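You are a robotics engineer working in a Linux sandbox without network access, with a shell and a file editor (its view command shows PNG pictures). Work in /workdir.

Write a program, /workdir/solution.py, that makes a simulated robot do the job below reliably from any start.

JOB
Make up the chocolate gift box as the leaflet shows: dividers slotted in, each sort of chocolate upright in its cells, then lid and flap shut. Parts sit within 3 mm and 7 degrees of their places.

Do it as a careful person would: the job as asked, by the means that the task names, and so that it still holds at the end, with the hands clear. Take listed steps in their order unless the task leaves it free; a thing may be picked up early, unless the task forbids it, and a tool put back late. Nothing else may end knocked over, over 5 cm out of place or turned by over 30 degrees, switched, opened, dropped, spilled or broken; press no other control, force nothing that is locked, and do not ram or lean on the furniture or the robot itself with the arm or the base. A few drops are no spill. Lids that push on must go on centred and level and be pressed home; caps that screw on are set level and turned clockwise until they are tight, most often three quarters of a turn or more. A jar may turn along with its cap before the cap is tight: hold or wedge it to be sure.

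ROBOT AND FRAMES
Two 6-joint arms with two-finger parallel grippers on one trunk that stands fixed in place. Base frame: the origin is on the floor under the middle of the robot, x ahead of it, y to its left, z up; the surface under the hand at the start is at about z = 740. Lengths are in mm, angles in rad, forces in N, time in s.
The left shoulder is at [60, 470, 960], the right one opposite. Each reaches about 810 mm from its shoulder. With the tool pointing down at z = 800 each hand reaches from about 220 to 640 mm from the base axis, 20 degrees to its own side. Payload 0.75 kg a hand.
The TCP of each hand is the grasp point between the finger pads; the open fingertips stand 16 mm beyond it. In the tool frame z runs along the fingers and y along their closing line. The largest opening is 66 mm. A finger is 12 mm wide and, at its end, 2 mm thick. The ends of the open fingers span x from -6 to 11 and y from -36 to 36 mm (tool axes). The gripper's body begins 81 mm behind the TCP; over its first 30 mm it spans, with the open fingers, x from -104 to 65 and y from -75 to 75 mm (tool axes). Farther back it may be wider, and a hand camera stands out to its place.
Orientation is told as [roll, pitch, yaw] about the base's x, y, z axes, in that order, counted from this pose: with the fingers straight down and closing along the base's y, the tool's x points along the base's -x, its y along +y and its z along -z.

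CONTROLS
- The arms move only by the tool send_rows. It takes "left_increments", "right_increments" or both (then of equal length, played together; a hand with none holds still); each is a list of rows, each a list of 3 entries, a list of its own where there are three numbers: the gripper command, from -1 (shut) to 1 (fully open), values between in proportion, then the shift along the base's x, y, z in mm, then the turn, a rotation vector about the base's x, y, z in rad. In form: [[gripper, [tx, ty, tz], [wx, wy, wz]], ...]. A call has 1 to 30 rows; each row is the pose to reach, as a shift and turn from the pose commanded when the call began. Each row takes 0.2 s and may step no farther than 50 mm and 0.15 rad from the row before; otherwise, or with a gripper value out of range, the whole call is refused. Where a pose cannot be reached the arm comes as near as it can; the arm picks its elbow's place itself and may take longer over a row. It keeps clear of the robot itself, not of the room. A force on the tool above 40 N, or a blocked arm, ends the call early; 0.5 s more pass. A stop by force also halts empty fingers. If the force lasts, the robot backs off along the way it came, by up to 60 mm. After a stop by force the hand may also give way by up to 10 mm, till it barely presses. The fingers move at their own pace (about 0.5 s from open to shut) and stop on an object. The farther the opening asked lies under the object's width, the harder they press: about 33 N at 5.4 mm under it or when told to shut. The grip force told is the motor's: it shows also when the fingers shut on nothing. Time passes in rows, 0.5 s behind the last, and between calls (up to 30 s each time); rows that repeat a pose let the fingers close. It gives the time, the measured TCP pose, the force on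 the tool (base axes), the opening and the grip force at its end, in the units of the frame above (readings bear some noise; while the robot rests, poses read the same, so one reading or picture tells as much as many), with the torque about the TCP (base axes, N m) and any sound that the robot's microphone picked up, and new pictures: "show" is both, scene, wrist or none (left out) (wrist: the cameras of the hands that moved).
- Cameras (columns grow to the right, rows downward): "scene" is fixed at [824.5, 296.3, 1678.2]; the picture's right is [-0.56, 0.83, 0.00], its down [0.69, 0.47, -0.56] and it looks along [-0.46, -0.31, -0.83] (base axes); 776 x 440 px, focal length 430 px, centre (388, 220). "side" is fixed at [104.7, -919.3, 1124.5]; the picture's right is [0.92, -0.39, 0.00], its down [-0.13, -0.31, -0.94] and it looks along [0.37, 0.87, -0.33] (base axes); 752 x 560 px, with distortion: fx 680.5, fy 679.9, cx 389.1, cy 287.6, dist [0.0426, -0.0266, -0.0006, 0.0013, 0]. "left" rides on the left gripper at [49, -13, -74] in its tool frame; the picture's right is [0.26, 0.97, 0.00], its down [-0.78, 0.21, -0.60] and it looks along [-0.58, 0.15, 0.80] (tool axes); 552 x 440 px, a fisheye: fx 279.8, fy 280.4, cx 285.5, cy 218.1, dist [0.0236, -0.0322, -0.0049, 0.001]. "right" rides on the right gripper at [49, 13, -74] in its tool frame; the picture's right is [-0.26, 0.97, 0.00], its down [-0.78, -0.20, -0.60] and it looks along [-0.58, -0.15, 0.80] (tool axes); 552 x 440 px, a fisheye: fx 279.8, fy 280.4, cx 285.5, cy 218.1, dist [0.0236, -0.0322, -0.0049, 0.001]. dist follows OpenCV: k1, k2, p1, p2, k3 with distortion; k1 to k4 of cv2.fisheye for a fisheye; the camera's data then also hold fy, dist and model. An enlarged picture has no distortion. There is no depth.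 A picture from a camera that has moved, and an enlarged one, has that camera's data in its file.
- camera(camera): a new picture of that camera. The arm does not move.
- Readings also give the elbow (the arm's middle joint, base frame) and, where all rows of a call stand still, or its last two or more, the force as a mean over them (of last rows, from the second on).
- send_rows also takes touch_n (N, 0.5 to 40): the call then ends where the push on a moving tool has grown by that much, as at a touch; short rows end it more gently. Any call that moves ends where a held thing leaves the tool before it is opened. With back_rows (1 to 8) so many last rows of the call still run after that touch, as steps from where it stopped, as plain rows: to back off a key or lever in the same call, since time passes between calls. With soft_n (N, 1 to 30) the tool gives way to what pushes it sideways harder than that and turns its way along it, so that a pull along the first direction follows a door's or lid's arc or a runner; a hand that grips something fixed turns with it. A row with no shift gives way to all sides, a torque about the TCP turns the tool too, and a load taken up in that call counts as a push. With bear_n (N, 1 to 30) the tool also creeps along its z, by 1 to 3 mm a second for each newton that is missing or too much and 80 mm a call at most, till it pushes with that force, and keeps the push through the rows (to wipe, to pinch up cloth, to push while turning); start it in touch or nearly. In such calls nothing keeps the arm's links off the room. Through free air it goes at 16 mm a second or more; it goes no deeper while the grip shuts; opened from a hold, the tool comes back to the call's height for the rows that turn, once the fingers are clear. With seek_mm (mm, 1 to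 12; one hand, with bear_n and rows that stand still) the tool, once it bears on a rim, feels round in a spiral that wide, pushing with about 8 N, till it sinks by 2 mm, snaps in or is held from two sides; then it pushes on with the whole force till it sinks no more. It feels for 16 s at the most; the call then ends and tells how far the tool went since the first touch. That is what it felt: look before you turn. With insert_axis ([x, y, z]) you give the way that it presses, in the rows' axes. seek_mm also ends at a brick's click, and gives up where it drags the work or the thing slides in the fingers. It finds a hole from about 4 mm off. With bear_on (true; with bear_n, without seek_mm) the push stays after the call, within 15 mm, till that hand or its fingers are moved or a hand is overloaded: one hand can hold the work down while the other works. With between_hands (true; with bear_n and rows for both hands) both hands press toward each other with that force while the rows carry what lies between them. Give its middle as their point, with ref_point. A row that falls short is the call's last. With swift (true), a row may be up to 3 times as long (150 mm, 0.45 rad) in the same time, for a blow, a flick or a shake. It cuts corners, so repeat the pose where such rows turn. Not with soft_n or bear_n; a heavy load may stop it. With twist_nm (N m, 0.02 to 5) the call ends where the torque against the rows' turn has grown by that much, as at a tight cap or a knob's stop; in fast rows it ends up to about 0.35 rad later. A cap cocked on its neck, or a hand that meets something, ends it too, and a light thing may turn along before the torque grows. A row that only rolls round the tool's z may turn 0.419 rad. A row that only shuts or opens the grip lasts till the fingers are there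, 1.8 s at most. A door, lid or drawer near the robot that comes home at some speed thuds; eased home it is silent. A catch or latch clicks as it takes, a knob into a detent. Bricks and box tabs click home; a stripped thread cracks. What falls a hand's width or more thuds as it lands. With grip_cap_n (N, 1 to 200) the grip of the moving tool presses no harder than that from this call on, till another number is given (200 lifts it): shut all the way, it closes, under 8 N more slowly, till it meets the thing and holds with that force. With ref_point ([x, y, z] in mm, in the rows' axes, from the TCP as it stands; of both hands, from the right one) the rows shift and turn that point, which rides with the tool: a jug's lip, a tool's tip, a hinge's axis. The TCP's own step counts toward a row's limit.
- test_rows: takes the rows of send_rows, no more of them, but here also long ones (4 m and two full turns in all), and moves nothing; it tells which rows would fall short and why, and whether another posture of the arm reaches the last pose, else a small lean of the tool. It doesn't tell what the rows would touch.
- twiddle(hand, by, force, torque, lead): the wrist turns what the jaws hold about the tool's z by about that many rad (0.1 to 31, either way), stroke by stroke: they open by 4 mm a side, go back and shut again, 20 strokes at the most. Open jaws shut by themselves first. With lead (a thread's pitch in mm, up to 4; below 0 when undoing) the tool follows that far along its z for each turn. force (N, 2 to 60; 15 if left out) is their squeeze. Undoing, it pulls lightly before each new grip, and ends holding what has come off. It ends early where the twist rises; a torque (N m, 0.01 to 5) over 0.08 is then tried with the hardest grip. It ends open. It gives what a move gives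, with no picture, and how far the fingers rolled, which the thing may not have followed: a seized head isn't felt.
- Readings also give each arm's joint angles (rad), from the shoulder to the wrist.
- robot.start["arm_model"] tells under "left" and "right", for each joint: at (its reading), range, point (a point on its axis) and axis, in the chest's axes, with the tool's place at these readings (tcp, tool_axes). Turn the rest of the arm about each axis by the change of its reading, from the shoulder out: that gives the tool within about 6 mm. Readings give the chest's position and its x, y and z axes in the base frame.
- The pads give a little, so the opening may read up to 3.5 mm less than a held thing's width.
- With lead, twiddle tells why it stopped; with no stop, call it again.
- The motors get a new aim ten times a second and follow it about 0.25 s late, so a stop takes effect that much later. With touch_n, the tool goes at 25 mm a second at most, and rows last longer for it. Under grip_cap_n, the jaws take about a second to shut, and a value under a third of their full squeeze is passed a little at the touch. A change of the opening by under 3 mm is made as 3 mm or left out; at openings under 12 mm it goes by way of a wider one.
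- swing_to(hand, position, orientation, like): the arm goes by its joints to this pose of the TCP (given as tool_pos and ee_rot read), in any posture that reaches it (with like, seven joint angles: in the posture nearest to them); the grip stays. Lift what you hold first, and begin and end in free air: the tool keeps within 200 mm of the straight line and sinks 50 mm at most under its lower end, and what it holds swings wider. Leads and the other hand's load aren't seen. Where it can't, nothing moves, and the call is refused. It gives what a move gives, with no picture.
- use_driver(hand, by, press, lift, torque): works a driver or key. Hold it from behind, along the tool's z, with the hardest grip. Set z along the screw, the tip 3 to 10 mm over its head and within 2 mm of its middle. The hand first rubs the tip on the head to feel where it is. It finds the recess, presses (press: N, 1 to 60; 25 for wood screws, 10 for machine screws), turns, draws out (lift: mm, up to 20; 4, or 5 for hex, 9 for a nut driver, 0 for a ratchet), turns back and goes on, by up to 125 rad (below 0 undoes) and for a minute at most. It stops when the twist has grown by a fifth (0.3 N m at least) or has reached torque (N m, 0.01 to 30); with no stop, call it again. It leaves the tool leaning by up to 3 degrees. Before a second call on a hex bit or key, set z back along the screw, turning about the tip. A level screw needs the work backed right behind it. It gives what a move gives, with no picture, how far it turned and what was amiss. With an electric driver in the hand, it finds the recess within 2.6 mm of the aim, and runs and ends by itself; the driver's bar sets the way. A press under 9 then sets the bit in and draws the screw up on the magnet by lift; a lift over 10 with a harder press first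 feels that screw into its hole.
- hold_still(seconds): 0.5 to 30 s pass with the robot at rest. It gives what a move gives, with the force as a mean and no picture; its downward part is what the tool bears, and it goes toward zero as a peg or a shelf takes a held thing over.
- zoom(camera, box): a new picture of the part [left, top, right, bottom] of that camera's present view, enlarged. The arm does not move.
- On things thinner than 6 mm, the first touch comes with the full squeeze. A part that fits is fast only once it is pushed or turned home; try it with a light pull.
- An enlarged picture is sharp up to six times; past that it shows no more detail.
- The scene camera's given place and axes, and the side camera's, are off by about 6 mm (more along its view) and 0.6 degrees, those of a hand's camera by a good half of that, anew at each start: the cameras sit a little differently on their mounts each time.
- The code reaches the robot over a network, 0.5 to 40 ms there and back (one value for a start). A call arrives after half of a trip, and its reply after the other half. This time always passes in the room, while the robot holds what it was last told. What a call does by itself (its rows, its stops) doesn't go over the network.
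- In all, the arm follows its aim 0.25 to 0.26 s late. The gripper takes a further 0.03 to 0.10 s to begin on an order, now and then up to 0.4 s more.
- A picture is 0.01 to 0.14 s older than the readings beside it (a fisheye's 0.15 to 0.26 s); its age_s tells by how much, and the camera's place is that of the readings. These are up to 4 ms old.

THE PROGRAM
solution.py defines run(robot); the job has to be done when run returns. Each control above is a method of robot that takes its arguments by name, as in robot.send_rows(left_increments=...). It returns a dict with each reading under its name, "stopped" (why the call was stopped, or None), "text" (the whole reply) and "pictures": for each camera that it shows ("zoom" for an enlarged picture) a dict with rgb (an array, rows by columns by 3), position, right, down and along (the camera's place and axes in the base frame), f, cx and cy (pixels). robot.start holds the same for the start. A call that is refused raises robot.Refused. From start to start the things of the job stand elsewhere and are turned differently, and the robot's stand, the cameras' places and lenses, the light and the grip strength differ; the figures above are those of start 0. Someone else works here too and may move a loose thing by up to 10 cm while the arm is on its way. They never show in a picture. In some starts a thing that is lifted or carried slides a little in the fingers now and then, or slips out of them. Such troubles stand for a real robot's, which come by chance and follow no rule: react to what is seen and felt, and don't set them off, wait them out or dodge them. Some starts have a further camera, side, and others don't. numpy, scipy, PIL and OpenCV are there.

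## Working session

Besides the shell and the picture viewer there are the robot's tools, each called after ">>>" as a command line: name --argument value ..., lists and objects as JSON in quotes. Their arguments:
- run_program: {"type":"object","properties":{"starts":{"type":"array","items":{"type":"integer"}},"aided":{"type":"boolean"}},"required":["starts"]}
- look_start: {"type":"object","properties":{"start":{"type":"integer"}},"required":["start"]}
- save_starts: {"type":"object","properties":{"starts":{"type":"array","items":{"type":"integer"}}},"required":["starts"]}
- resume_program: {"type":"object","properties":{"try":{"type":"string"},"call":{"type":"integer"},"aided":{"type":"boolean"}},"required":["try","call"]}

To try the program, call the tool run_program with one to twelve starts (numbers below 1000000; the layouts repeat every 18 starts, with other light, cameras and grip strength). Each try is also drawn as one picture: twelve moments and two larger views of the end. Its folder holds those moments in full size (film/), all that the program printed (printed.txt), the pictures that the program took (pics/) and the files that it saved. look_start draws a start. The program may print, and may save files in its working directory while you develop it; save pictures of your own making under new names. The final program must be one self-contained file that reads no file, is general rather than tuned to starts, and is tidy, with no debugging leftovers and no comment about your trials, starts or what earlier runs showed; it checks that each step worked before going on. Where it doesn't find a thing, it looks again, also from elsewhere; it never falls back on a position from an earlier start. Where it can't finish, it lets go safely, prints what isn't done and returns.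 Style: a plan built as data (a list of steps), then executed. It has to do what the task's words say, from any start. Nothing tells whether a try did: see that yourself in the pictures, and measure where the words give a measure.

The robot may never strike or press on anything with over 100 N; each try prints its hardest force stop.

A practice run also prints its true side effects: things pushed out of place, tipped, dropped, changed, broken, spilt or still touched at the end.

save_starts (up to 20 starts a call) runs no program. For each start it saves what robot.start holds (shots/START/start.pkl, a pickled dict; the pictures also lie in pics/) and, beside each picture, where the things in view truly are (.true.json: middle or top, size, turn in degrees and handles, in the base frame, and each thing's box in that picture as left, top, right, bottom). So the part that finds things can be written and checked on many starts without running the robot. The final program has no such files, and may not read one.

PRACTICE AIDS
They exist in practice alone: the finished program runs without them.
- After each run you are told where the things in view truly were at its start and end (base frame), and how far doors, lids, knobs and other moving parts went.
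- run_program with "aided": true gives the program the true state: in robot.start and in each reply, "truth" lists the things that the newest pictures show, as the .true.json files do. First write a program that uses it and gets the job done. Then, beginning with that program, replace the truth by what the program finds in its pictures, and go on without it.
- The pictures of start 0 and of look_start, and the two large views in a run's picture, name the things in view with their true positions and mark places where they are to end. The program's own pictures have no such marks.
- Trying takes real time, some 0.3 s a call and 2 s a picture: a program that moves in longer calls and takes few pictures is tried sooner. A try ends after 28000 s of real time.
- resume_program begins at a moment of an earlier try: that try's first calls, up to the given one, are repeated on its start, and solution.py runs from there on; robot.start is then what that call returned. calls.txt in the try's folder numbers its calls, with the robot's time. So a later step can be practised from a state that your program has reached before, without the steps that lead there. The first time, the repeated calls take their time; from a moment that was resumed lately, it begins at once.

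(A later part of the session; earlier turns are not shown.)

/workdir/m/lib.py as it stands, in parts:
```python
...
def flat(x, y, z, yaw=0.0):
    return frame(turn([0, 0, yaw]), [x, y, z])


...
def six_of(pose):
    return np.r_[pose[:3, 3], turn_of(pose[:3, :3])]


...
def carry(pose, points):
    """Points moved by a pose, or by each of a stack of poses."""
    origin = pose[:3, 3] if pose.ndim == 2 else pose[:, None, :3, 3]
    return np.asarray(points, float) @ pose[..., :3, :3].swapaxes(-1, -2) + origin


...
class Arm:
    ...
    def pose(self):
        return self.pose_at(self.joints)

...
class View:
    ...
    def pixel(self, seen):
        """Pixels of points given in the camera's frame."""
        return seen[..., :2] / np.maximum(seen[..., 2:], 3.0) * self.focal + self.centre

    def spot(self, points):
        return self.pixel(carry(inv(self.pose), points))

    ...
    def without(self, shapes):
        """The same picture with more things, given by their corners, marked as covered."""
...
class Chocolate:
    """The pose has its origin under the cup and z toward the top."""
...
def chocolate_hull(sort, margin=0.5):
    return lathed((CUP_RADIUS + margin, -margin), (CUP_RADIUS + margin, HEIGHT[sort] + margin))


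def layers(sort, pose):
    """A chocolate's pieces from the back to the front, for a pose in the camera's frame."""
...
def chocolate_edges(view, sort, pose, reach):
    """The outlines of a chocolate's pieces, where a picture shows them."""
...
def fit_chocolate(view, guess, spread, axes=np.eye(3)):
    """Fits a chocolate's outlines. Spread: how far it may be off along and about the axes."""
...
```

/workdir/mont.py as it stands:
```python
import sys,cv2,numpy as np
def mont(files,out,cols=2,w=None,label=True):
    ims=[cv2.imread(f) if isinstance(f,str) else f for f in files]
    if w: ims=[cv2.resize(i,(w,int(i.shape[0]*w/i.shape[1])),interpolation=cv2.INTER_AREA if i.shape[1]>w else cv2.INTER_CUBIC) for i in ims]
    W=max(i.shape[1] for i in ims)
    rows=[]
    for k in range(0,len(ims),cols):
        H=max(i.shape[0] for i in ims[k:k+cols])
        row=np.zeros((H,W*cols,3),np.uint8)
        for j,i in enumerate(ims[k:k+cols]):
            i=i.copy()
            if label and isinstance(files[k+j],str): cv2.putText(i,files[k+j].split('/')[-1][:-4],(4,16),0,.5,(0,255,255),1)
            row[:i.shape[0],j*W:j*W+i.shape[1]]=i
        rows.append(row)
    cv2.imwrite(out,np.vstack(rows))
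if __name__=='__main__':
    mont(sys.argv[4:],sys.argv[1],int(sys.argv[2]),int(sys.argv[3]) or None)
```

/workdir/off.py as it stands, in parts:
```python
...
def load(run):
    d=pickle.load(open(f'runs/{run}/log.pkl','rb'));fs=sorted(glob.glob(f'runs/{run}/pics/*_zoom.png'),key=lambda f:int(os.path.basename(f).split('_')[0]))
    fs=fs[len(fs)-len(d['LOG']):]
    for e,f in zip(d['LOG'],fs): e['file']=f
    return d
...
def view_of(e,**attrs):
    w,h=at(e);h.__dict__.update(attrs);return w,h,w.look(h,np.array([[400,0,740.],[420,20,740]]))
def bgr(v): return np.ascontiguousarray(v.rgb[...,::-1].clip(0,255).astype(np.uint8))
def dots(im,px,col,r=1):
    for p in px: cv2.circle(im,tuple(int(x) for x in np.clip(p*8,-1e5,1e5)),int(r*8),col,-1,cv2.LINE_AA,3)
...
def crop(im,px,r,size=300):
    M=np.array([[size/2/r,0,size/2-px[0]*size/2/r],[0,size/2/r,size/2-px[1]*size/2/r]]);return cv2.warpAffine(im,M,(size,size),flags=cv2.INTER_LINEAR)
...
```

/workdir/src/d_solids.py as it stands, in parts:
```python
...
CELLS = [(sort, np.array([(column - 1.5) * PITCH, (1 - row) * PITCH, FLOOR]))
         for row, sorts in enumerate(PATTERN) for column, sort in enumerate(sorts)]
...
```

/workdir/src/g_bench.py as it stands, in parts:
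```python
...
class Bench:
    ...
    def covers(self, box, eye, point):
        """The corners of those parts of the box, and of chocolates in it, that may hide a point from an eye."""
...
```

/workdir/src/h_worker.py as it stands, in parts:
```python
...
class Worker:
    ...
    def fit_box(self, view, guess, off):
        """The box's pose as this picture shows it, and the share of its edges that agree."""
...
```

```bash
cd /workdir && cat src/j_box.py src/k_div.py
```

```text
# ------------------------------------------------------------------ drawing the box near

def grip_pose(tips, yaw, lean=0.0):
    """The tool pose with its fingertips at a point."""
    return frame(tool_turn(yaw, lean), tips) @ flat(0, 0, -TIP)


BOX_BALLS = np.vstack([balls_along([loop(HALF_X - 5, HALF_Y - 5, 5)] + [[[-80, y, 5], [80, y, 5]] for y in (-32, 0, 32)], 5, 18),
                       balls_along([carry(lid_pose(LID_OPEN), loop(HALF_X, HALF_Y + 15, 0) - np.array([0, 15, 0]))], 5, 35)])
WALL_GRIPS = [grip_pose(tips, yaw + flip, lean)
              for tips, yaw in (([-83.7, 3, 20], np.pi / 2), ([83.7, 3, 20], np.pi / 2), ([12, -63.5, 20], 0))
              for flip in (0, np.pi) for lean in (0, -0.3, 0.3)]


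def place_costs(work, places):
    """How badly each place suits the box: both arms have to reach it, with the lid on the far side."""
    def beyond(hand, points, reach):
        return np.maximum(norm(carry(places, points)[..., :2] - hand.shoulder[:2], axis=-1).max(1) - reach, 0)

    corners = carry(places, loop(HALF_X, HALF_Y, 0))[..., 0].min(1)
    front = carry(places, [[0, -HALF_Y, 0]])[:, 0, 0]
    gap = clearance(work.bench.obstacles(["box"]), places, BOX_BALLS, table=0, foot=0)
    cost = ((beyond(work.right, [place for _, place in CELLS], 560) / 35) ** 2
            + (beyond(work.left, [pose[:3, 3] for _, pose in SLOTS], 550) / 20) ** 2
            + (wrap(np.arctan2(places[:, 1, 0], places[:, 0, 0]) + 1.1) / 0.5) ** 2
            + (np.maximum(275 - front, 0) / 15) ** 2 + 4 * (np.maximum(35 - gap, 0) / 25) ** 2)
    return np.where((gap > 9) & (corners > 222), cost, np.inf)


def box_path(work, hand, grip, goal):
    """Poses of the box on a clear way to the goal, for one grip; or None."""
    start = work.bench.box
    obstacles = work.obstacles(hand, ["box"])
    balls = np.vstack([BOX_BALLS, np.c_[carry(grip, BODY[:, :3]), BODY[:, 3]]])
    foot = carry(start, loop(HALF_X, HALF_Y, 0))[:, 0].max() + 25
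    least = wrap(yaw_of(goal) - yaw_of(start))
    for swing, lift, lag in product((least, least - 2 * np.pi * np.sign(least)), (22, 38, 52), (1, 2, 0.5)):
        steps = np.linspace(0, 1, int(max(abs(swing) / 0.06, norm(goal[:2, 3] - start[:2, 3]) / 9, 1)) + 2)
        places = start[:3, 3] + np.outer(steps ** max(1 / lag, 1), goal[:3, 3] - start[:3, 3]) + lift * UP
        path = frame(about(2, yaw_of(start) + swing * steps ** max(lag, 1)), places)
        if hand.slack(path @ grip).min() > 0 and abs(np.diff(hand.joints_for(path @ grip), axis=0)).max() < 0.6:
            gaps = clearance(obstacles, path[::2], balls, foot=foot)
            if (gaps > np.minimum(gaps[0] + 40 * steps[::2], 16) - 1).all():
                return path
    return None


def plan_carry(work):
    """The hand, grip and way that take the box to the best place within reach; None if it stands well."""
    start = work.bench.box
    places = np.array([flat(x, y, TABLE, yaw) for x in range(320, 441, 12) for y in range(-40, 161, 12)
                       for yaw in np.radians([*range(-100, -25, 10), *range(0, 240, 40)])])
    costs = place_costs(work, places)
    present = place_costs(work, start[None])[0]
    if present < costs.min() + 1.5:
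        return None
    grips = [(work.rate(hand, (start @ grip)[None], hand.balls(26), ["walls", "hand"], least=5)[0]
              + 3 * abs(grip[1, 3] < -40) + 10 * (1 + grip[2, 2]), hand, grip) for hand in work.hands for grip in WALL_GRIPS]
    options = []
    for cost, hand, grip in grips:
        if np.isfinite(cost):
            total = cost + np.where((hand.slack(places @ grip) > 0.04) & (costs < present - 1), 3 * costs, np.inf)
            options += [(total[k], hand, grip, places[k]) for k in np.argsort(total)[:12] if np.isfinite(total[k])]
    for _, hand, grip, goal in sorted(options, key=lambda option: option[0])[:80]:
        path = box_path(work, hand, grip, goal)
        if path is not None:
            return hand, grip, path
    if present > 12:
        raise Trouble("the box can't be brought within reach of both arms")
    return None


def carry_box(work, hand, grip, path):
    bench = work.bench
    work.park(work.other(hand))
    hand.grip(26)
    work.travel(hand, shifted(bench.box @ grip, 42 * UP))
    planned = bench.box
    box = work.see_box(work.look_at_box(hand))
    if norm(six_of(inv(planned) @ box) / [1, 1, 2, 1, 1, 0.01]) > 20:
        return
    hand.settle(shifted(box @ grip, 24 * UP), across=1.5, along=3, angle=0.03)
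    hand.settle(box @ grip, across=1.5, along=1.5, angle=0.03, tries=3)
    hand.grip(0, cap=14, rows=7)
    hand.take("box", inv(grip))
    if not 4 < hand.width < 10:
        raise Trouble("the fingers missed the box's wall")
    rise = (box[2, 3] - TABLE) * UP
    hand.move(*shifted(path @ grip, rise), step=16, learn=False)
    bench.box = levelled(path[-1])
    hand.settle(shifted(bench.box @ grip, rise), across=2, along=1.5, angle=0.03, tries=3)
    work.let_go(hand, 22, 42)
    work.see_box(work.look_at_box(hand))


def draw_box_near(work):
    for _ in range(5):
        for hand in work.hands:
            work.park(hand)
        plan = plan_carry(work)
        if plan is None:
            return
        carry_box(work, *plan)
    raise Trouble("the box doesn't come to stand where both arms reach it")


# ------------------------------------------------------------------ dividers

DIVIDER_GRIP = 12.5         # the fingertips' height over a divider's lower edge


def divider_balls(kind):
    half = DIVIDER_HALF[kind] - 3
    return balls_along([[[-half, 0, z], [half, 0, z]] for z in (3, 19)], 3, 14)


def choose_divider_grip(work, hand, slot):
    """The divider and the grip on it that suit both the place where it stands and its slot."""
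    kind, place = SLOTS[slot]
    grips = np.array([grip_pose([0, 0, DIVIDER_GRIP + 4 * abs(lean)], yaw, lean)
                      for yaw in (0, np.pi) for lean in (0, -0.15, 0.15, -0.3, 0.3, -0.45, 0.45)])
    balls = hand.balls(10)
    leaning = 6 * np.arccos(-grips[:, 2, 2])
    setting = np.min([work.rate(hand, work.bench.box @ place @ flat(0, 0, 0, flip) @ grips, balls, ["hand"], ample=8)
                      for flip in (0, np.pi)], 0)
    options = [(cost + norm(each.pose[:2, 3] - hand.shoulder[:2]) / 200, each, grip)
               for each in work.bench.dividers if each.kind == kind
               for cost, grip in zip(leaning + setting + work.rate(hand, each.pose @ grips, balls, [each], ample=8), grips)]
    cost, divider, grip = min(options, key=lambda option: option[0], default=(np.inf, None, None))
    if not np.isfinite(cost):
        raise Trouble(f"no {kind} divider is within reach")
    return divider, grip


def pick_divider(work, hand, slot):
    divider, grip = choose_divider_grip(work, hand, slot)
    hand.opening = 18
    aside = unit((hand.shoulder - divider.pose[:3, 3]) @ divider.pose[:3, 1] * divider.pose[:3, 1])
    work.travel(hand, shifted(divider.pose @ grip, 62 * UP + 68 * aside))
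    half = DIVIDER_HALF[divider.kind] + 15
    view = work.look(hand, carry(divider.pose, block_corners(np.array([[-half, -25, 0], [half, 25, 25]]))))
    pose, share = fit_divider(view, divider, 9)
    if share < 0.5:
        raise Trouble(f"the {divider.kind} divider isn't where it was")
    hand.move(shifted(pose @ grip, 30 * UP))
    hand.settle(shifted(pose @ grip, 16 * UP), across=1.5, along=3, tries=3)
    hand.settle(pose @ grip, angle=0.02)
    hand.grip(0, cap=20, rows=6)
    work.bench.dividers.remove(divider)
    hand.take(divider, inv(grip), divider_balls(divider.kind))
    if hand.width > 6:
        raise Trouble("the fingers closed on something thicker than a divider")
    hand.move(shifted(hand.pose, 14 * UP), step=7, learn=False)
    hand.move(shifted(hand.pose, 30 * UP))


def see_held_divider(work, hand, box=None):
    """Looks with both cameras, corrects the divider's pose in the hand, and returns the box's pose.

    The box, if given, is what the last such look returned: from close by the hand sees little of it.
    """
    views = [work.look_at_box(each) for each in (work.other(hand), hand)]
    off = 6 if box is None else 2
    boxes = [work.see_box(views[0]), work.see_box(views[1]) if box is None else box]
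    models, poses = zip((DIVIDERS[hand.held.kind], None), *work.bench.parts())
    rigid = len(models) - 2

    def place(x):
        seen = [box @ nudge(six) for box, six in zip(boxes, x.reshape(3, 6))]
        held = inv(seen[1]) @ hand.pose @ hand.hold @ nudge(x[12:])
        first, second = [[inv(view.pose) @ box @ pose for pose in (held, *poses[1:])] for view, box in zip(views, seen)]
        return first[:rigid] + second[:rigid] + [first, second]

    def find(placed, reach):
        return [edges for view, scene in zip(views, placed[-2:])
                for edges in all_edges(view, list(zip(models, scene)), reach, rigid)]

    spread = np.r_[[1, 1, 1, 0.005, 0.005, 0.005], off * np.array([0.7, 0.7, 0.5, 0.002, 0.002, 0.003]),
                   off * np.array([1, 0.15, 1, 0.002, 0.01, 0.003])]
    x, _, found = fit(place, find, spread, narrowing(5 * off))
    dbg("   shares", [(e.agreeing(p), e.expected) for e, p in zip(found[::rigid], place(x)[::rigid])])
    if hand.width < 0.6 or found[0].agreeing(place(x)[0]) < 0.4 * found[0].expected:
        raise Trouble("the divider isn't in the hand as it should be")
    hand.hold = hand.hold @ nudge(x[12:])
    return boxes[1] @ nudge(x[6:12])


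def divider_miss(kind, place, pose):
    """How far a divider is from a place: lengthwise, sideways at its worse end, and its higher end's height."""
    ends = carry(inv(place) @ pose, [[side * DIVIDER_HALF[kind], 0, 0] for side in (-1, 1)])
    return np.array([abs(ends[:, 0].mean()), abs(ends[:, 1]).max(), ends[:, 2].max()])


def watch_box(work, hand):
    """Puts a hand's camera where it sees into the box from a front corner."""
    box = work.bench.box
    hand.grip(OPEN)
    work.travel(hand, work.viewpoint(hand, box[:3, 3] + 25 * UP, 250, slant=0.95, azimuth=yaw_of(box) + 2.25))


def insert_divider(work, hand, slot):
    """Lowers a divider past the rim and then into its slots, swaying so that the chamfers catch it."""
    kind, place = SLOTS[slot]
    places = np.array([place, place @ flat(0, 0, 0, np.pi)])
    place = places[work.rate(hand, work.bench.box @ places @ inv(hand.hold), hand.balls()[:-len(hand.held_balls)],
                             least=-2, ample=8).argmin()]

    def goal(lift, lengthwise=0.0, sideways=0.0, twist=0.0):
        return box @ place @ flat(lengthwise, sideways, lift, twist / DIVIDER_HALF[kind]) @ inv(hand.hold)

    def sway_down(lifts, lengthwise, sideways):
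        beats = 2 * np.pi * np.arange(len(lifts))[:, None] / [4, 4, 7]
        sways = np.sin(beats) * [lengthwise, sideways, 0.7 * sideways]
        hand.move(*(goal(lift, *sway) for lift, sway in zip(lifts, sways)), goal(lifts[-1]), learn=False)

    box = work.bench.box
    work.travel(hand, goal(52))
    box, tries = see_held_divider(work, hand), 0
    for _ in range(12):
        lengthwise, sideways, height = divider_miss(kind, box @ place, hand.pose @ hand.hold)
        dbg("   miss", np.array([lengthwise, sideways, height]), six_of(hand.hold @ frame(tool_turn(0)))*[1,1,1,57,57,57], hand.width)
        if height < 19.5:
            break
        if height > 42 or (height > 29 and (lengthwise > 2.5 or height < 32)):
            hand.settle(goal(35), angle=0.012)
        elif height > 29:
            sway_down(np.r_[np.linspace(33, 28, 8), 26], 1.0, 0)
        elif height < 23.5 or sideways > 2.5:
            hand.settle(goal(26), across=1.5, angle=0.015, tries=2)
        else:
            sway_down(np.r_[np.linspace(24.5, 18, 14), 16, 14], 0, min(1.2 + 0.5 * tries, 2.5))
            tries += 1
        box = see_held_divider(work, hand, box)
    else:
        raise Trouble("the divider doesn't go into its slots")
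    sway_down(np.linspace(13, -2, 12), 0, 0.5)
    dbg("   down", divider_miss(kind, box @ place, hand.pose @ hand.hold))
    work.let_go(hand, 12, 45)


def seat_divider(work, slot):
    hand = work.left
    watch_box(work, work.right)
    pick_divider(work, hand, slot)
    insert_divider(work, hand, slot)
    work.bench.seated.append(slot)
```

```bash
cd /workdir && cat src/l_pack.py; cat dev.py e13.py res.py off.py sh.py
```

```text
# ------------------------------------------------------------------ packing chocolates
# A chocolate is gripped across its axis. Its lean is the angle, about the closing line, from the
# fingers' line to its axis: zero when gripped from straight above its top. One that lies or stands
# on its head is gripped with the hand leaning one way and set down with it leaning the other way.

BEARING = 13.5              # where along the tool the pads bear on a chocolate
LEANS = np.radians(np.arange(-180, 180, 7.5))
SPINS = np.radians(np.arange(0, 360, 15))
SPUN = frame(about(2, SPINS))
STEP_COST = 7.0             # what one more grip is worth, against cramped poses


def chocolate_hold(lean, higher=0.0):
    """The pose in the tool of a chocolate that is gripped with this lean."""
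    rotation = about(1, np.pi - np.asarray(lean))
    height = np.interp(np.abs(lean), [1.0, 2.0], [17.0, 12.5]) + higher
    return frame(rotation, BEARING * UP - height[..., None] * rotation[..., 2])


def lean_of(hold):
    return np.arctan2(hold[0, 2], -hold[2, 2])


def free_cell(bench, sort):
    return next((cell for cell, (wanted, _) in enumerate(CELLS) if wanted == sort and cell not in bench.packed), None)


def free_spots(work, hand, chocolate):
    """A few roomy places where this hand can set a chocolate down and grip it anew."""
    bench, spots = work.bench, []
    for x, y in product(range(280, 521, 20), range(-420, 421, 20)):
        tops = bench.supports([x, y, TABLE], 28)
        if len(tops) == 1 and tops[0] in (TABLE, BOARD_TOP):
            spots.append([x, y, tops[0]])
    spots = np.array(spots)
    room = distances(bench.obstacles([chocolate]), spots + 32 * UP, 90.0) - 2 * (spots[:, 2] == TABLE) * 8
    room = np.minimum(room, distances([each for each in bench.obstacles([chocolate]) if each[1][1, 2] > 0], spots + 15 * UP, 90.0))
    cost = (((norm(spots[:, :2] - hand.shoulder[:2], axis=1) - 400) / 70) ** 2 + ((spots[:, 0] - 400) / 80) ** 2
            + np.maximum(-hand.side * spots[:, 1] / 30 + 6, 0) * 0.2 * (hand is work.right) + 0.004 * (90 - room) ** 2)
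    chosen = []
    for spot in spots[np.argsort(cost)]:
        if len(chosen) < 3 and all(norm(spot - other) > 55 for other in chosen):
            chosen.append(spot)
    return chosen


def ways_down(work, hand, chocolate, hold, spots):
    """The cheapest way to set down a chocolate that is held so: (cost, its pose there, its cell or None)."""
    lean, cell = lean_of(hold), free_cell(work.bench, chocolate.sort)
    balls, without, ways = np.vstack([finger_balls(30), BODY]), [chocolate, "hand"], [(np.inf, None, None)]

    def consider(cost, poses, cell=None, **margins):
        cost = cost + work.rate(hand, poses @ inv(hold), balls, without, **margins)
        ways.append((cost.min(), poses[cost.argmin()], cell))

    if abs(lean) < 0.55 and cell is not None:
        seen_end_on = 2.5 * np.exp(-((lean - 0.48) / 0.2) ** 2)
        consider(4 * lean ** 2 + seen_end_on, work.bench.box @ flat(*CELLS[cell][1]) @ SPUN, cell, least=-2, ample=2)
    for spot in spots:
        for tilt, steps in ((0, 1), (np.pi / 2, 2)):
            for short in (0, 0.2, 0.35):
                pitch = abs(lean) - tilt - short
                if abs(pitch) < 0.95 and (short == 0 or pitch > 0.45):
                    rotation = about(1, -np.sign(lean) * (tilt + short)) @ turn_onto(
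                        about(1, lean - np.pi) @ hold[:3, 2], UP) @ about(1, lean - np.pi) @ hold[:3, :3]
                    lowest = (chocolate_hull(chocolate.sort, 0) @ rotation.T)[:, 2].min()
                    poses = flat(*spot) @ SPUN @ frame(rotation, -10 * rotation[:, 2] * [1, 1, 0] - lowest * UP)
                    cost = STEP_COST * steps + 15 * short ** 2 + 2 * pitch ** 2
                    if tilt:
                        cost = cost + next_grip_cost(work, hand, chocolate, spot, poses[:, :3, 2], balls)
                    consider(cost, poses, least=2, ample=10)
    return min(ways, key=lambda way: way[0])


def lying_turn(axis):
    """The rotation of a lying chocolate whose y axis is level."""
    return about(2, np.arctan2(axis[..., 1], axis[..., 0])) @ about(1, np.pi / 2)


def next_grip_cost(work, hand, chocolate, spot, axes, balls):
    """For each direction in which a chocolate could lie on a spot, the cost of the grip that rights it."""
    turns = lying_turn(axes)
    poses = frame(turns, spot + CUP_RADIUS * UP - 12 * turns[..., 2])
    return np.min([work.rate(hand, poses @ flat(0, 0, 0, spin) @ inv(chocolate_hold(lean)), balls, [chocolate, "hand"], ample=6)
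                   for spin in (0, np.pi) for lean in (-0.85, 0.85)], 0)


def plan_grip(work, chocolate, hands):
    """The cheapest grip on a chocolate, its way down counted in: (cost, hand, tool pose, hold, opening)."""
    pose = chocolate.pose
    if abs(chocolate.axis[2]) < 0.7:
        across = unit(np.cross(UP, chocolate.axis))
        pose = frame(np.stack([np.cross(across, chocolate.axis), across, chocolate.axis], 1), pose[:3, 3])
    best = (np.inf,) + (None,) * 4
    for hand in hands:
        spots, onward = free_spots(work, hand, chocolate), {}
        for opening, higher, least, penalty in ((44, 0, 2.5, 0), (35, 0, 0.5, 3), (32, 2, -1.5, 8)):
            if best[0] < penalty + STEP_COST * round(np.arccos(np.clip(chocolate.axis[2], -1, 1)) / (np.pi / 2)) + 2:
                break
            holds = chocolate_hold(LEANS, higher)
            tools = (pose @ SPUN)[None] @ inv(holds)[:, None]
            fair = (tools[..., 2, 2] < -0.52) & (abs(tools[..., 2, 1]) < 0.55)
            cost = np.full(fair.shape, np.inf)
            cost[fair] = (work.rate(hand, tools[fair], hand.balls(opening), [chocolate, "hand"], least, least + 6)
                          + penalty + 8 * tools[fair][:, 2, 1] ** 2 + 3 * (1 + tools[fair][:, 2, 2])
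                          + 0.3 * np.arccos(np.clip(((tools[fair][:, :3, :3] * hand.pose[:3, :3]).sum((1, 2)) - 1) / 2, -1, 1)))
            for k in np.flatnonzero(cost.min(1) < best[0]):
                if k not in onward:
                    onward[k] = ways_down(work, hand, chocolate, holds[k], spots)[0]
                if cost[k].min() + onward[k] < best[0]:
                    best = cost[k].min() + onward[k], hand, tools[k, cost[k].argmin()], holds[k], opening
    return best


def see_chocolate(work, hand, chocolate):
    """Looks at a loose chocolate and corrects what is known of it; returns how much higher this arm sees it."""
    view = work.look(hand, chocolate.middle + block_corners(np.outer([-1, 1], [38, 38, 12])))
    view = view.without(work.bench.covers(work.bench.box, view.pose[:3, 3], chocolate.middle))
    tops = work.bench.supports(chocolate.middle, 12)
    found = identify(view, [np.r_[chocolate.middle[:2], top] for top in tops], 16)
    if found is None:
        raise Trouble(f"the {chocolate.sort} chocolate isn't where it was")
    lowest = carry(found.pose, chocolate_hull(found.sort, 0))[:, 2].min()
    rise = min((lowest - top for top in tops), key=abs) * UP
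    chocolate.sort, chocolate.pose = found.sort, shifted(found.pose, -rise)
    return rise


def see_held_chocolate(hand, view):
    """Corrects the chocolate's pose in the hand."""
    if hand.width < 18:
        raise Trouble("the chocolate is not in the hand")
    fits = []
    for swing in (0, 0.35, -0.35, 0.8, -0.8):
        hold = nudge([0, 0, BEARING, 0, swing, 0]) @ shifted(hand.hold, -BEARING * UP)
        fits.append(fit_chocolate(view, Chocolate(hand.held.sort, hand.pose @ hold), [3, 0.7, 2.5, 0.01, 0.1, 0.01],
                                  hand.pose[:3, :3]))
        if fits[-1][1] > 0.8:
            break
    found, share = max(fits, key=lambda each: each[1])
    if share < 0.45:
        raise Trouble("the chocolate isn't in the hand as it should be")
    dbg("   hold", (inv(hand.pose) @ found.pose)[:3, 3] - hand.hold[:3, 3], np.degrees([lean_of(hand.hold), lean_of(inv(hand.pose) @ found.pose)]), round(share, 2), len(fits))
    hand.hold = inv(hand.pose) @ found.pose


def pick_chocolate(work, chocolate):
    """Picks a chocolate up; returns the hand and how much higher it sees things there."""
    hands = work.hands if chocolate.middle[1] > -150 else [work.right]
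    cost, hand, tool, hold, opening = plan_grip(work, chocolate, hands)
    for _ in range(4):
        if hand is None:
            raise Trouble(f"no hand can grip the {chocolate.sort} chocolate")
        work.park(work.other(hand))
        hand.opening = 52
        work.travel(hand, work.backed_off(hand, tool, 42))
        rise, hover = see_chocolate(work, hand, chocolate), hand.pose
        cost, hand, tool, hold, opening = plan_grip(work, chocolate, [hand])
        dbg("   see", chocolate.sort, chocolate.middle, chocolate.axis, rise[2], round(cost, 1), hand and (hand.name, np.degrees(lean_of(hold)).round(), opening))
        if hand is not None and norm(turn_of(tool[:3, :3] @ hover[:3, :3].T)) < 0.3:
            break
    else:
        raise Trouble("the looks at a chocolate don't agree")
    tool = shifted(tool, rise)
    hand.opening = opening
    hand.settle(work.backed_off(hand, tool, 20), across=2.5, along=4, tries=2)
    hand.settle(tool, along=1)
    hand.grip(0, cap=5, rows=9)
    work.bench.chocolates.remove(chocolate)
    hand.take(chocolate, hold, np.array([[0, 0, 12.5, 16.0]]))
    hand.move(shifted(hand.pose, 28 * UP), step=8)
    see_held_chocolate(hand, work.look(hand, carry(hand.pose @ hold, chocolate_hull(chocolate.sort, 10))))
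    return hand, rise


def set_on_spot(work, hand, pose, rise):
    chocolate, tool = hand.held, shifted(pose @ inv(hand.hold), rise)
    work.travel(hand, shifted(tool, 22 * UP))
    hand.settle(shifted(tool, 0.5 * UP), across=3, along=1.2, angle=0.05, tries=3)
    hand.grip(hand.width + 14, rows=5)
    hand.take(None)
    posture = np.eye(3) if pose[2, 2] > 0.7 else lying_turn(pose[:3, 2])
    place = carry(pose, 10 * UP)
    chocolate.pose = resting(chocolate.sort, posture, np.r_[place[:2], work.bench.supports(place)[0]])
    work.bench.chocolates.insert(0, chocolate)
    hand.move(work.backed_off(hand, hand.pose, 30))


def set_in_cell(work, hand, pose, cell):
    bench, chocolate = work.bench, hand.held
    place, box = inv(bench.box) @ pose, bench.box

    def goal(lift):
        return box @ shifted(place, lift * UP) @ inv(hand.hold)

    work.travel(hand, goal(42))
    for _ in range(3):
        view = work.look_at_box(hand)
        box = work.see_box(view)
        see_held_chocolate(hand, view)
        far = hand.error(goal(42))[0]
        hand.settle(goal(34), across=2, along=3, tries=3)
        if far < 14:
            break
    hand.move(goal(4), step=8)
    hand.settle(goal(1.2), across=0.7, along=1, tries=6)
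    dbg("   cell", cell, six_of(inv(box @ place) @ hand.pose @ hand.hold) * [1, 1, 1, 57, 57, 57], hand.width)
    work.let_go(hand, hand.width + 4, 36)
    check_cell(work, hand, chocolate, cell)


def check_cell(work, hand, chocolate, cell):
    """Notes a chocolate as packed if it stands in the middle of its cell, and as loose if not."""
    bench, place = work.bench, CELLS[cell][1]
    hand.grip(50)
    view = work.look_at_box(hand)
    box = work.see_box(view.without([carry(bench.box @ flat(*place), chocolate_hull(chocolate.sort, 4))]))
    guess = Chocolate(chocolate.sort, box @ flat(*place))
    view = view.without(bench.covers(box, view.pose[:3, 3], guess.middle))
    found, share = fit_chocolate(view, guess, [3, 3, 0.1, 0.002, 0.002, 0.001], box[:3, :3])
    pose = inv(box) @ found.pose
    dbg("   placed", cell, pose[:3, 3] - place, round(share, 2), truth_near(hand, found.middle))
    if share > 0.6 and norm(pose[:2, 3] - place[:2]) < 2.1:
        bench.packed[cell] = Chocolate(chocolate.sort, pose)
    else:
        bench.chocolates.insert(0, Chocolate(chocolate.sort, bench.box @ pose))


def pack_chocolate(work, count):
    """Handles chocolates, the easiest first, until so many are packed."""
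    bench = work.bench
    for _ in range(7):
        if len(bench.packed) >= count:
            return
        if not bench.chocolates:
            raise Trouble("no loose chocolate is in sight")
        chocolate = min(bench.chocolates, key=lambda each: -round(each.axis[2]) + norm(each.middle - bench.box[:3, 3]) / 1000)
        hand, rise = pick_chocolate(work, chocolate)
        cost, pose, cell = ways_down(work, hand, chocolate, hand.hold, free_spots(work, hand, chocolate))
        if pose is None:
            raise Trouble("there is no place to set the chocolate down")
        if cell is None:
            set_on_spot(work, hand, pose, rise)
        else:
            set_in_cell(work, hand, pose, cell)
    raise Trouble("a chocolate doesn't come to stand in its cell")


# ---- development only
import pickle, time, io, base64, zlib, traceback
np.set_printoptions(precision=1,suppress=True,linewidth=170)
LOG=[];SEEN={};CK={};TXT=[];NC=[0,0]
def dbg(*a): TXT.append(' '.join(str(x) for x in a))
def plain(w):
    st=dict(bench={k:v for k,v in w.bench.__dict__.items()},hands=[{k:v for k,v in h.__dict__.items() if k not in('robot','reply')} for h in w.hands],rest={k:v for k,v in w.__dict__.items() if k not in('bench','hands','left','right')})
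    b=io.BytesIO()
    class P(pickle.Pickler):
        def persistent_id(s,o): return o.__name__ if o in (Chocolate,Divider) else None if isinstance(o,type) else None
    class P(pickle.Pickler):
        def persistent_id(s,o): return o.__name__ if isinstance(o,type) and o.__name__ in('Chocolate','Divider') else None
        def reducer_override(s,o):
            if type(o).__name__ in('Chocolate','Divider'): return type(o),tuple(o.__dict__.values())
            return NotImplemented
    P(b).dump(st);return b.getvalue()
def restore(data,robot=None):
    class U(pickle.Unpickler):
        def persistent_load(s,n): return globals()[n]
    st=U(io.BytesIO(data)).load();w=Job.__new__(Job);w.bench=Bench(**st['bench']);w.__dict__.update(st['rest']);hs=[]
    for d in st['hands']:
        h=Hand.__new__(Hand);h.__dict__.update(d);h.robot=robot;hs.append(h)
        if robot: h.reply=robot.start
    w.left,w.right=w.hands=tuple(hs);return w
class Spy:
    def __init__(s,robot): s.r=robot;s.start=robot.start;s.Refused=robot.Refused;s.truth(robot.start)
    def truth(s,r):
        for t in r.get('truth',[]): SEEN[(t['name'],tuple(t['centre']))]=t
    def __getattr__(s,n):
        def call(**k):
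            r=getattr(s.r,n)(**k);NC[0]+=1;NC[1]+=n=='zoom';s.truth(r);s.last=r
            for l in r['text'].split('\n'):
                if l.startswith('heard'): dbg('   ',r['time'],l)
            return r
        return call
_look=Hand.look
def look(self,points):
    v=_look(self,points);r=self.robot.last;c=r['pictures']['zoom']
    import sys
    f=sys._getframe(1);names=[]
    while f and len(names)<5: names.append(f.f_code.co_name);f=f.f_back
    LOG.append(dict(n=len(LOG),call=NC[0],time=self.reply['time'],hand=self.name,stack=names,state=plain(W[0]),pic={k:x for k,x in c.items() if k!='rgb'},truth=r.get('truth')))
    return v
Hand.look=look
W=[None]
def checkpoint(tag): CK[tag]=(NC[0],plain(W[0]));dbg('==',tag,'call',NC[0],'pic',len(LOG),'t',max(h.reply.get('time',0) for h in W[0].hands),'real',round(time.time()-T0),'cpu',round(time.process_time()))
def finish():
    pickle.dump(dict(LOG=LOG,CK=CK,SEEN=SEEN),open('log.pkl','wb'));open('dbg.txt','w').write('\n'.join(TXT)+'\n')
T0=time.time()
def begin(robot):
    spy=Spy(robot)
    if 'RESUME' in globals():
        W[0]=restore(zlib.decompress(base64.b64decode(RESUME[1])),spy);NC[0]=RESUME[0]
    else: W[0]=Job(spy)
    return W[0]
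def truth_chocs(w):
    for t in SEEN.values():
        if t['name'].endswith('chocolate'):
            s={'foi':'foil','sta':'star','nut':'nut'}[t['name'][:3]];w.bench.chocolates.append(Chocolate(s,flat(t['centre'][0],t['centre'][1],t['centre'][2]-HEIGHT[s]/2)))

def _wrap(cls,name,after):
    o=getattr(cls,name)
    def f(self,*a,**k):
        n=NC[0];r=o(self,*a,**k);after(self,NC[0]-n,r,*a,**k);return r
    setattr(cls,name,f)
_wrap(Arm,'settle',lambda h,n,r,goal,**k: dbg('      settle',h.name,n,h.error(goal)*[1,1,1e3],'call',NC[0]))
_wrap(Arm,'grip',lambda h,n,r,*a,**k: dbg('      grip',h.name,round(float(a[0]),1),h.width,h.reply.get(h.name+'_gripper_force'),h.pose[:3,3],'call',NC[0]))
_follow=Arm.follow
def follow(h,path,*a,**k):
    q=h.joints;_follow(h,path,*a,**k)
    if globals().get('JLOG') and abs(path[-1]-q).max()<.15: dbg('         want',(path[-1]-q)*1e3,'miss',(h.joints-path[-1])*1e3,'sag',h.sag*1e3,'band',h.band*1e3)
Arm.follow=follow
BOXLOG=0
def truth_near(h,p,R=None):
    T=h.robot.last.get('truth') or [];T=[t for t in T if t['name'].endswith('chocolate') and norm(np.array(t['centre'])-p)<30]
    return [(t['name'][:4],t['centre'],t['tilt']) for t in T]
Job=Worker
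def do_survey(w):
    survey(w);b=w.bench;dbg(len(b.boards),[d.kind for d in b.dividers],len(b.chocolates))
STEPS=[('cal',lambda w:(w.measure_fingers(),w.find_box(),w.calibrate())),('survey',do_survey),('near',lambda w:(draw_box_near(w),dbg(w.bench.box[:2,3],np.degrees(yaw_of(w.bench.box)))))]
STEPS+=[(f'div{k}',lambda w,k=k:seat_divider(w,k)) for k in range(5)]+[(f'choc{k}',lambda w,k=k:pack_chocolate(w,k)) for k in range(1,13)]
def run(robot):
    w=begin(robot);names=[n for n,_ in STEPS]
    try:
        for n,f in STEPS[names.index(RESUME[2])+1 if 'RESUME' in globals() else 0:]:
            f(w);checkpoint(n)
            if n==globals().get('STOP'): break
    except Trouble as t: print(n,t,[f.name for f in traceback.extract_tb(t.__traceback__)][2:])
    finally: finish()
# python3 res.py RUN TAG [STOP] -> r.py with RESUME
import sys,pickle,zlib,base64
d=pickle.load(open(f'runs/{sys.argv[1]}/log.pkl','rb'));n,st=d['CK'][sys.argv[2]]
open('r.py','w').write(f"RESUME=({n},{base64.b64encode(zlib.compress(st))!r},{sys.argv[2]!r})\n"+(f"STOP={sys.argv[3]!r}\n" if len(sys.argv)>3 else ''));print('resume call',n)
# offline helpers: load library + logs
import glob,pickle,os,sys
os.system('cat src/[a-y]_*.py dev.py > m/lib.py')
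exec(compile(open('m/lib.py').read(),'m/lib.py','exec'),globals())
if 'Job' not in globals(): Job=Worker
from mont import mont
def load(run):
    d=pickle.load(open(f'runs/{run}/log.pkl','rb'));fs=sorted(glob.glob(f'runs/{run}/pics/*_zoom.png'),key=lambda f:int(os.path.basename(f).split('_')[0]))
    fs=fs[len(fs)-len(d['LOG']):]
    for e,f in zip(d['LOG'],fs): e['file']=f
    return d
class FakeRobot:
    def __init__(s,e): s.e=e;s.start={}
    def zoom(s,**k): return dict(pictures=dict(zoom=dict(s.e['pic'],rgb=cv2.imread(s.e['file'])[...,::-1])))
def at(e):
    w=restore(e['state'],FakeRobot(e));h=getattr(w,e['hand']);return w,h
Hand.look=_look
def view_of(e,**attrs):
    w,h=at(e);h.__dict__.update(attrs);return w,h,w.look(h,np.array([[400,0,740.],[420,20,740]]))
def bgr(v): return np.ascontiguousarray(v.rgb[...,::-1].clip(0,255).astype(np.uint8))
def dots(im,px,col,r=1):
    for p in px: cv2.circle(im,tuple(int(x) for x in np.clip(p*8,-1e5,1e5)),int(r*8),col,-1,cv2.LINE_AA,3)
def tints(d):
    out={}
    for e in d['LOG']:
        if 'calibrate' in e['stack'] and e['hand'] not in out:
            w,h,v=view_of(e,tint=np.zeros(2));h.find_tint(v);out[e['hand']]=h.tint
    return out
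def draw_choc(im,v,c,col=(0,255,0),T=None):
    P=inv(v.pose)@c.pose
    for colour,corners in layers(c.sort,P):
        cv2.polylines(im,[cv2.convexHull((v.pixel(carry(P,corners))*16).astype(np.int32))],True,col,1,cv2.LINE_AA,4)
def crop(im,px,r,size=300):
    M=np.array([[size/2/r,0,size/2-px[0]*size/2/r],[0,size/2/r,size/2-px[1]*size/2/r]]);return cv2.warpAffine(im,M,(size,size),flags=cv2.INTER_LINEAR)
def draw_edges(im,found,poses):
    for e,p in zip(found,poses):
        if len(e.points)==0: continue
        m=abs(e.misses(p));dots(im,e.pixels[m<1.2],(0,255,0));dots(im,e.pixels[m>=1.2],(0,0,255))
def draw_solid(im,v,model,pose,col=(255,0,255)):
    P=carry(inv(v.pose)@pose,model.points);dots(im,v.pixel(P[P[:,2]>10]),col,.8)
# python3 sh.py RUN cols width n... : montage of logged pictures (n may be a:b)
import sys
exec(open('off.py').read())
d=load(sys.argv[1]);L=d['LOG'];ns=[]
for a in sys.argv[4:]:
    ns+=list(range(len(L)))[slice(*[int(x) if x else None for x in a.split(':')])] if ':' in a else [int(a)]
for n in ns: print(n,L[n]['hand'],L[n]['call'],L[n]['stack'][1:4])
os.system(f"python3 mont.py v/a.png {sys.argv[2]} {sys.argv[3]} "+' '.join(L[n]['file'] for n in ns))
```

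```bash
cd /workdir && cat runs/028_start3/dbg.txt; python3 sh.py 028_start3 3 450 :
```

```text
   see foil [ 402.  -148.   769.4] [-0.   0.1  1. ] 4.1552751433588355 3.6 ('right', np.float64(-15.0), 44)
      settle right 1 [0.5 0.3 1.6] call 258
      settle right 1 [0.8 0.6 3.2] call 259
      grip right 0.0 26.1 6.5 [ 397.6 -145.4  790.3] call 260
   hold [-0.1  0.5  1.4] [-15.  -14.4] 0.99 1
   hold [-0.3 -0.2  1.1] [-14.4 -14.4] 0.93 1
      settle right 2 [1.8 0.3 4.7] call 266
      settle right 4 [0.7 0.4 9.1] call 271
   cell 0 [ 0.8 -0.   1.  -0.4 -0.3 -0.1] 26.1
      grip right 30.1 30.2 0.1 [309.8 103.3 782.2] call 272
      grip right 50.0 50.2 0.1 [308.3 101.9 812.5] call 274
   placed 0 [1.3 0.9 0. ] 0.57 [('foil', [309.0, 107.0, 757.0], 0)]
   see foil [312.3 105.7 758. ] [-0. -0.  1.] 5.895543670112602 11.4 ('left', np.float64(-7.0), 32)
   see foil [311.2 106.8 758.1] [-0.1 -0.   1. ] 7.234877430506117 10.6 ('left', np.float64(0.0), 32)
      settle left 1 [0.3 0.9 3.1] call 283
      settle left 1 [0.1 0.6 2.3] call 284
      grip left 0.0 0.0 10.4 [310.6 104.6 786. ] call 285
0 right 257 ['see_chocolate', 'pick_chocolate', 'pack_chocolate']
1 right 262 ['pick_chocolate', 'pack_chocolate', '<lambda>']
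2 right 264 ['look_at_box', 'set_in_cell', 'pack_chocolate']
3 right 275 ['look_at_box', 'check_cell', 'set_in_cell']
4 left 280 ['see_chocolate', 'pick_chocolate', 'pack_chocolate']
5 left 282 ['see_chocolate', 'pick_chocolate', 'pack_chocolate']
6 left 287 ['pick_chocolate', 'pack_chocolate', '<lambda>']
```

View /workdir/v/a.png

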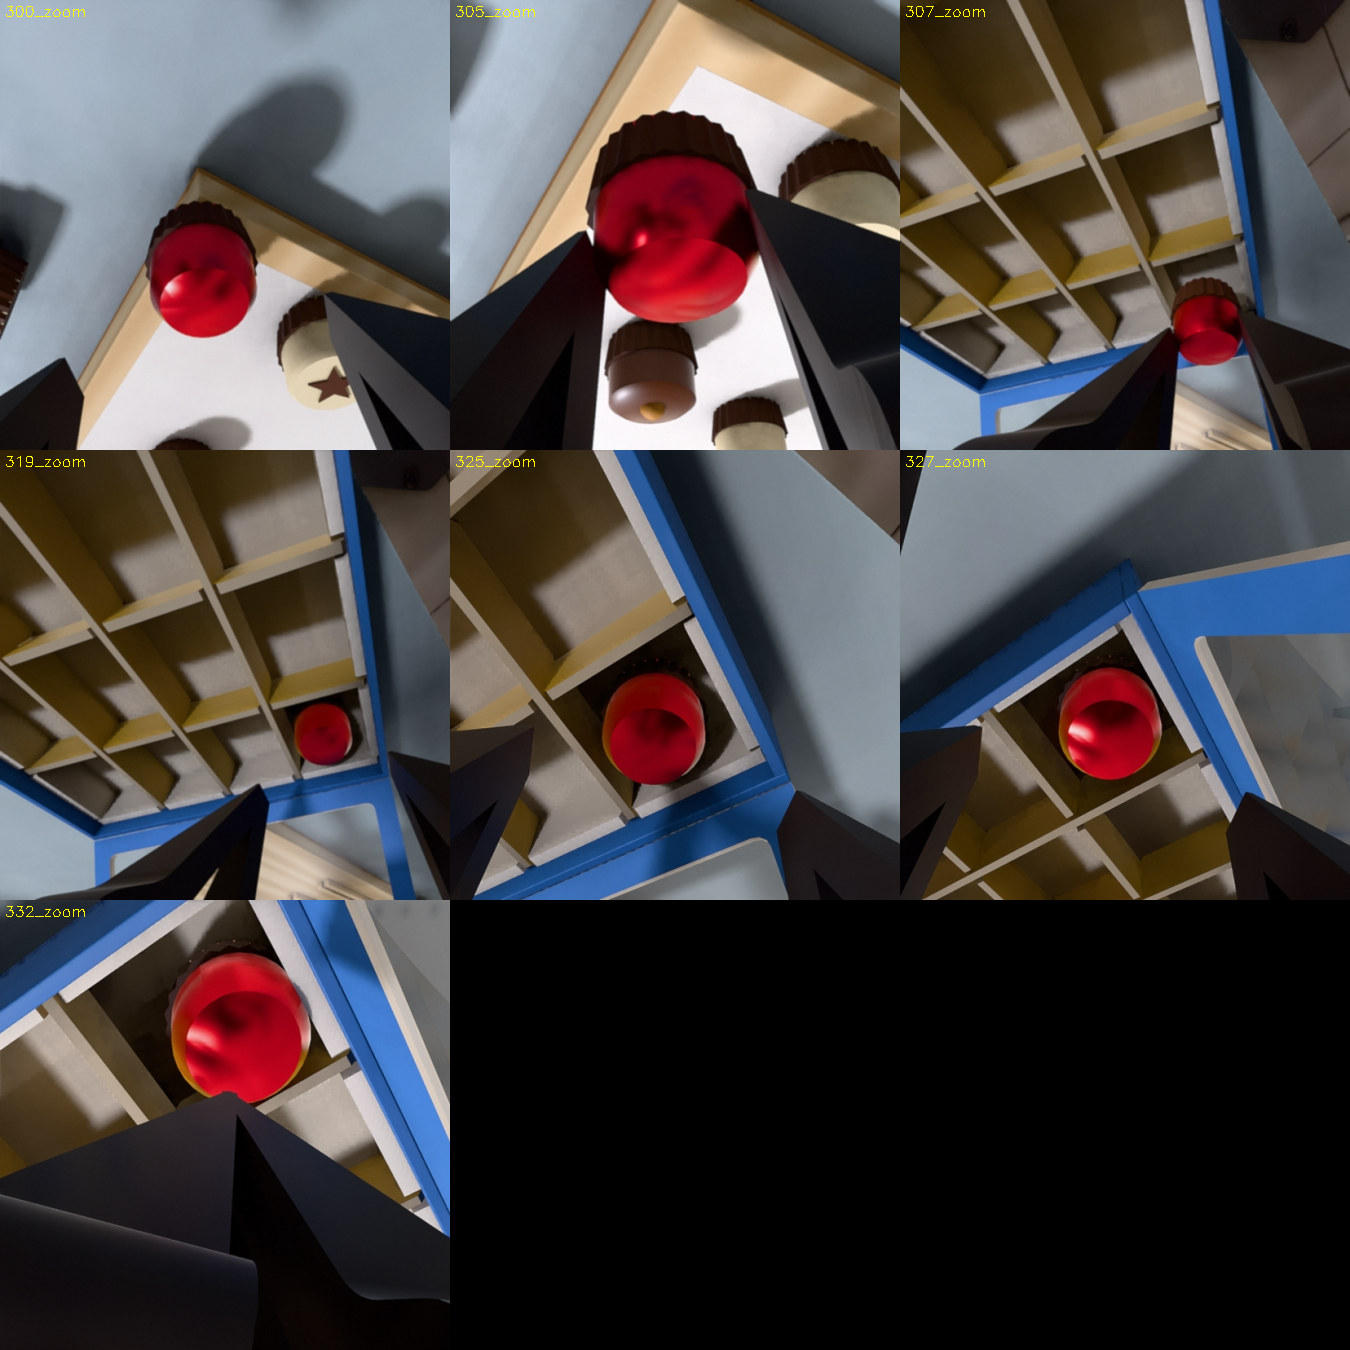

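```bash
cd /workdir && cat t22.py; cat > t23.py <<'E'
exec(open('off.py').read())
d=load('028_start3');L=d['LOG'];ims=[]
for n in (3,4,5,6):
    w,h,v=view_of(L[n]);place=CELLS[0][1]
    v2=v.without([carry(w.bench.box@flat(*place),chocolate_hull('foil',4))])
    box,share=w.fit_box(v2,w.bench.box,5)
    print(n,share,six_of(box)*[1,1,1,57,57,57])
    g=Chocolate('foil',box@flat(*place));v3=v.without(w.bench.covers(box,v.pose[:3,3],g.middle))
    f,s=fit_chocolate(v3,g,[3,3,.1,.002,.002,.001],box[:3,:3]);print('  ',(inv(box)@f.pose)[:3,3]-place,s)
    f2,s=fit_chocolate(v3,g,[3,3,8,.002,.002,.001],box[:3,:3]);print('  ',(inv(box)@f2.pose)[:3,3]-place,s)
    k=600/(48*v.focal/norm(f.middle-v.pose[:3,3]));c=v.spot(f.middle)
    im=crop(bgr(v),c,300/k,600);P=inv(v.pose)@f.pose
    for colour,corners in layers('foil',P):
        cv2.polylines(im,[cv2.convexHull((((v.pixel(carry(P,corners))-c)*k+300)*16).astype(np.int32))],True,(0,255,0),1,cv2.LINE_AA,4)
    e=chocolate_edges(v3,'foil',P,4);dots(im,(e.pixels-c)*k+300,(255,255,0),1.5)
    ims.append(im)
cv2.imwrite('v/a.png',np.vstack([np.hstack(ims[:2]),np.hstack(ims[2:])]))
E
python3 t23.py
```

```text
import sys
exec(open('off.py').read())
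np.set_printoptions(precision=2)
names='HALF_Y RIM WALL LINER_TOP FLOOR PITCH SKIN DIVIDER_HIGH'.split();th=np.array([globals()[n] for n in names])
def build(th):
    HY,R,Wl,LT,F,P,S,DH=th;globals().update(SKIN=S,DIVIDER_HIGH=DH)
    B=solid(ring(87,HY,Wl,0,R)+ring(87-Wl,HY-Wl,3.2,0,LT)+[[[Wl-87,Wl-HY,0],[87-Wl,HY-Wl,F]]],[BLUE]*4+[PLAIN]*5,[loop(87,HY,R)[:4],loop(87,HY,0),loop(87-Wl,HY-Wl,R),loop(87-Wl,HY-Wl,LT)]+[[[x,y,0],[x,y,R]] for x,y,_ in loop(87,HY,0)[:4]])
    Dv=dict(long=divider_solid(83.5,(-P,0,P),True),short=divider_solid(63,(-P/2,P/2),False))
    S=[("long",flat(0,y*P,F)) for y in(.5,-.5)]+[("short",flat(x*P,0,F,np.pi/2)) for x in(1,0,-1)]
    return [(B,np.eye(4))]+[(Dv[k],p) for k,p in S]
V=[]
for run,ns in(('027_start3',[1,2,4,10,11,13,19,20,22,29,30]),('024_start3',[3,4,5,6,7,8,9,10,19,20,22,23,33,34])):
    L=load(run)['LOG']
    for n in ns:
        w,h,v=view_of(L[n])
        for H in w.hands:
            if isinstance(H.held,Divider): v=v.without([carry(H.pose@H.hold,block_corners(np.array([[-90,-7,-6],[90,7,28]])))])
        b,s=w.fit_box(v,w.bench.box,10);V.append([v,inv(v.pose)@b,[0]+[k+1 for k in w.bench.seated]])
for it in range(7):
    parts=build(th);pert=[build(th+1e-4*e) for e in np.eye(len(th))];A=np.eye(len(th))*1.;g=np.zeros(len(th));tot=[];upd=[]
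    for rec in V:
        v,P,idx=rec;found=all_edges(v,[(parts[k][0],P@parts[k][1]) for k in idx]+[(LID,P@lid_pose(LID_OPEN))],3.0,len(idx));R=[];J=[]
        for e,k in zip(found,idx):
            if not len(e.points): continue
            ii=[np.flatnonzero((parts[k][0].points==p).all(1))[0] for p in e.points];r=e.misses(P@parts[k][1])
            cols=[(e.misses(P@nudge(1e-4*d)@parts[k][1])-r)/1e-4 for d in np.eye(6)]
            cols+=[(Edges(v,q[k][0].points[ii],e.pixels,e.normals,0).misses(P@q[k][1])-r)/1e-4 if len(q[k][0].points)==len(parts[k][0].points) else 0*r for q in pert]
            R.append(r);J.append(np.array(cols).T)
        R=np.concatenate(R);J=np.vstack(J);wt=1/(1+(R/.5)**2);H=J.T@(J*wt[:,None]);b=J.T@(R*wt);K=np.linalg.solve(H[:6,:6],np.c_[H[:6,6:],b[:6]])
        A+=H[6:,6:]-H[6:,:6]@K[:,:-1];g+=b[6:]-H[6:,:6]@K[:,-1];tot.append(np.median(abs(R)));upd.append(K)
    d=-np.linalg.solve(A,g);th=th+d
    for rec,K in zip(V,upd): rec[1]=rec[1]@nudge(-K[:,-1]-K[:,:-1]@d)
    print(dict(zip(names,th.round(2).tolist())),np.mean(tot).round(3))
print(np.array(tot))
3 0.8713450292397661 [345.9  42.5 741.   -0.3  -0.6 -28. ]
   [1.3 0.9 0. ] 0.5714285714285714
   [ 0.6 -2.9  7. ] 0.6790123456790124
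4 0.9824561403508771 [347.4  41.3 739.4  -0.4   0.4 -27.8]
   [1.1 2.1 0. ] 0.7135416666666666
   [-0.  -0.3  6.6] 0.8586387434554974
5 0.8309178743961353 [345.5  37.5 738.7   0.3   0.5 -27.8]
   [ 0.7  3.8 -0. ] 0.7513513513513513
   [-1.3  4.3  7.3] 0.8052631578947368
6 0.9571428571428572 [345.3  37.5 739.    0.3   0.5 -27.6]
   [-1.6 -1.1  0. ] 0.13612565445026178
   [-1.6 -1.   0.2] 0.13612565445026178
```

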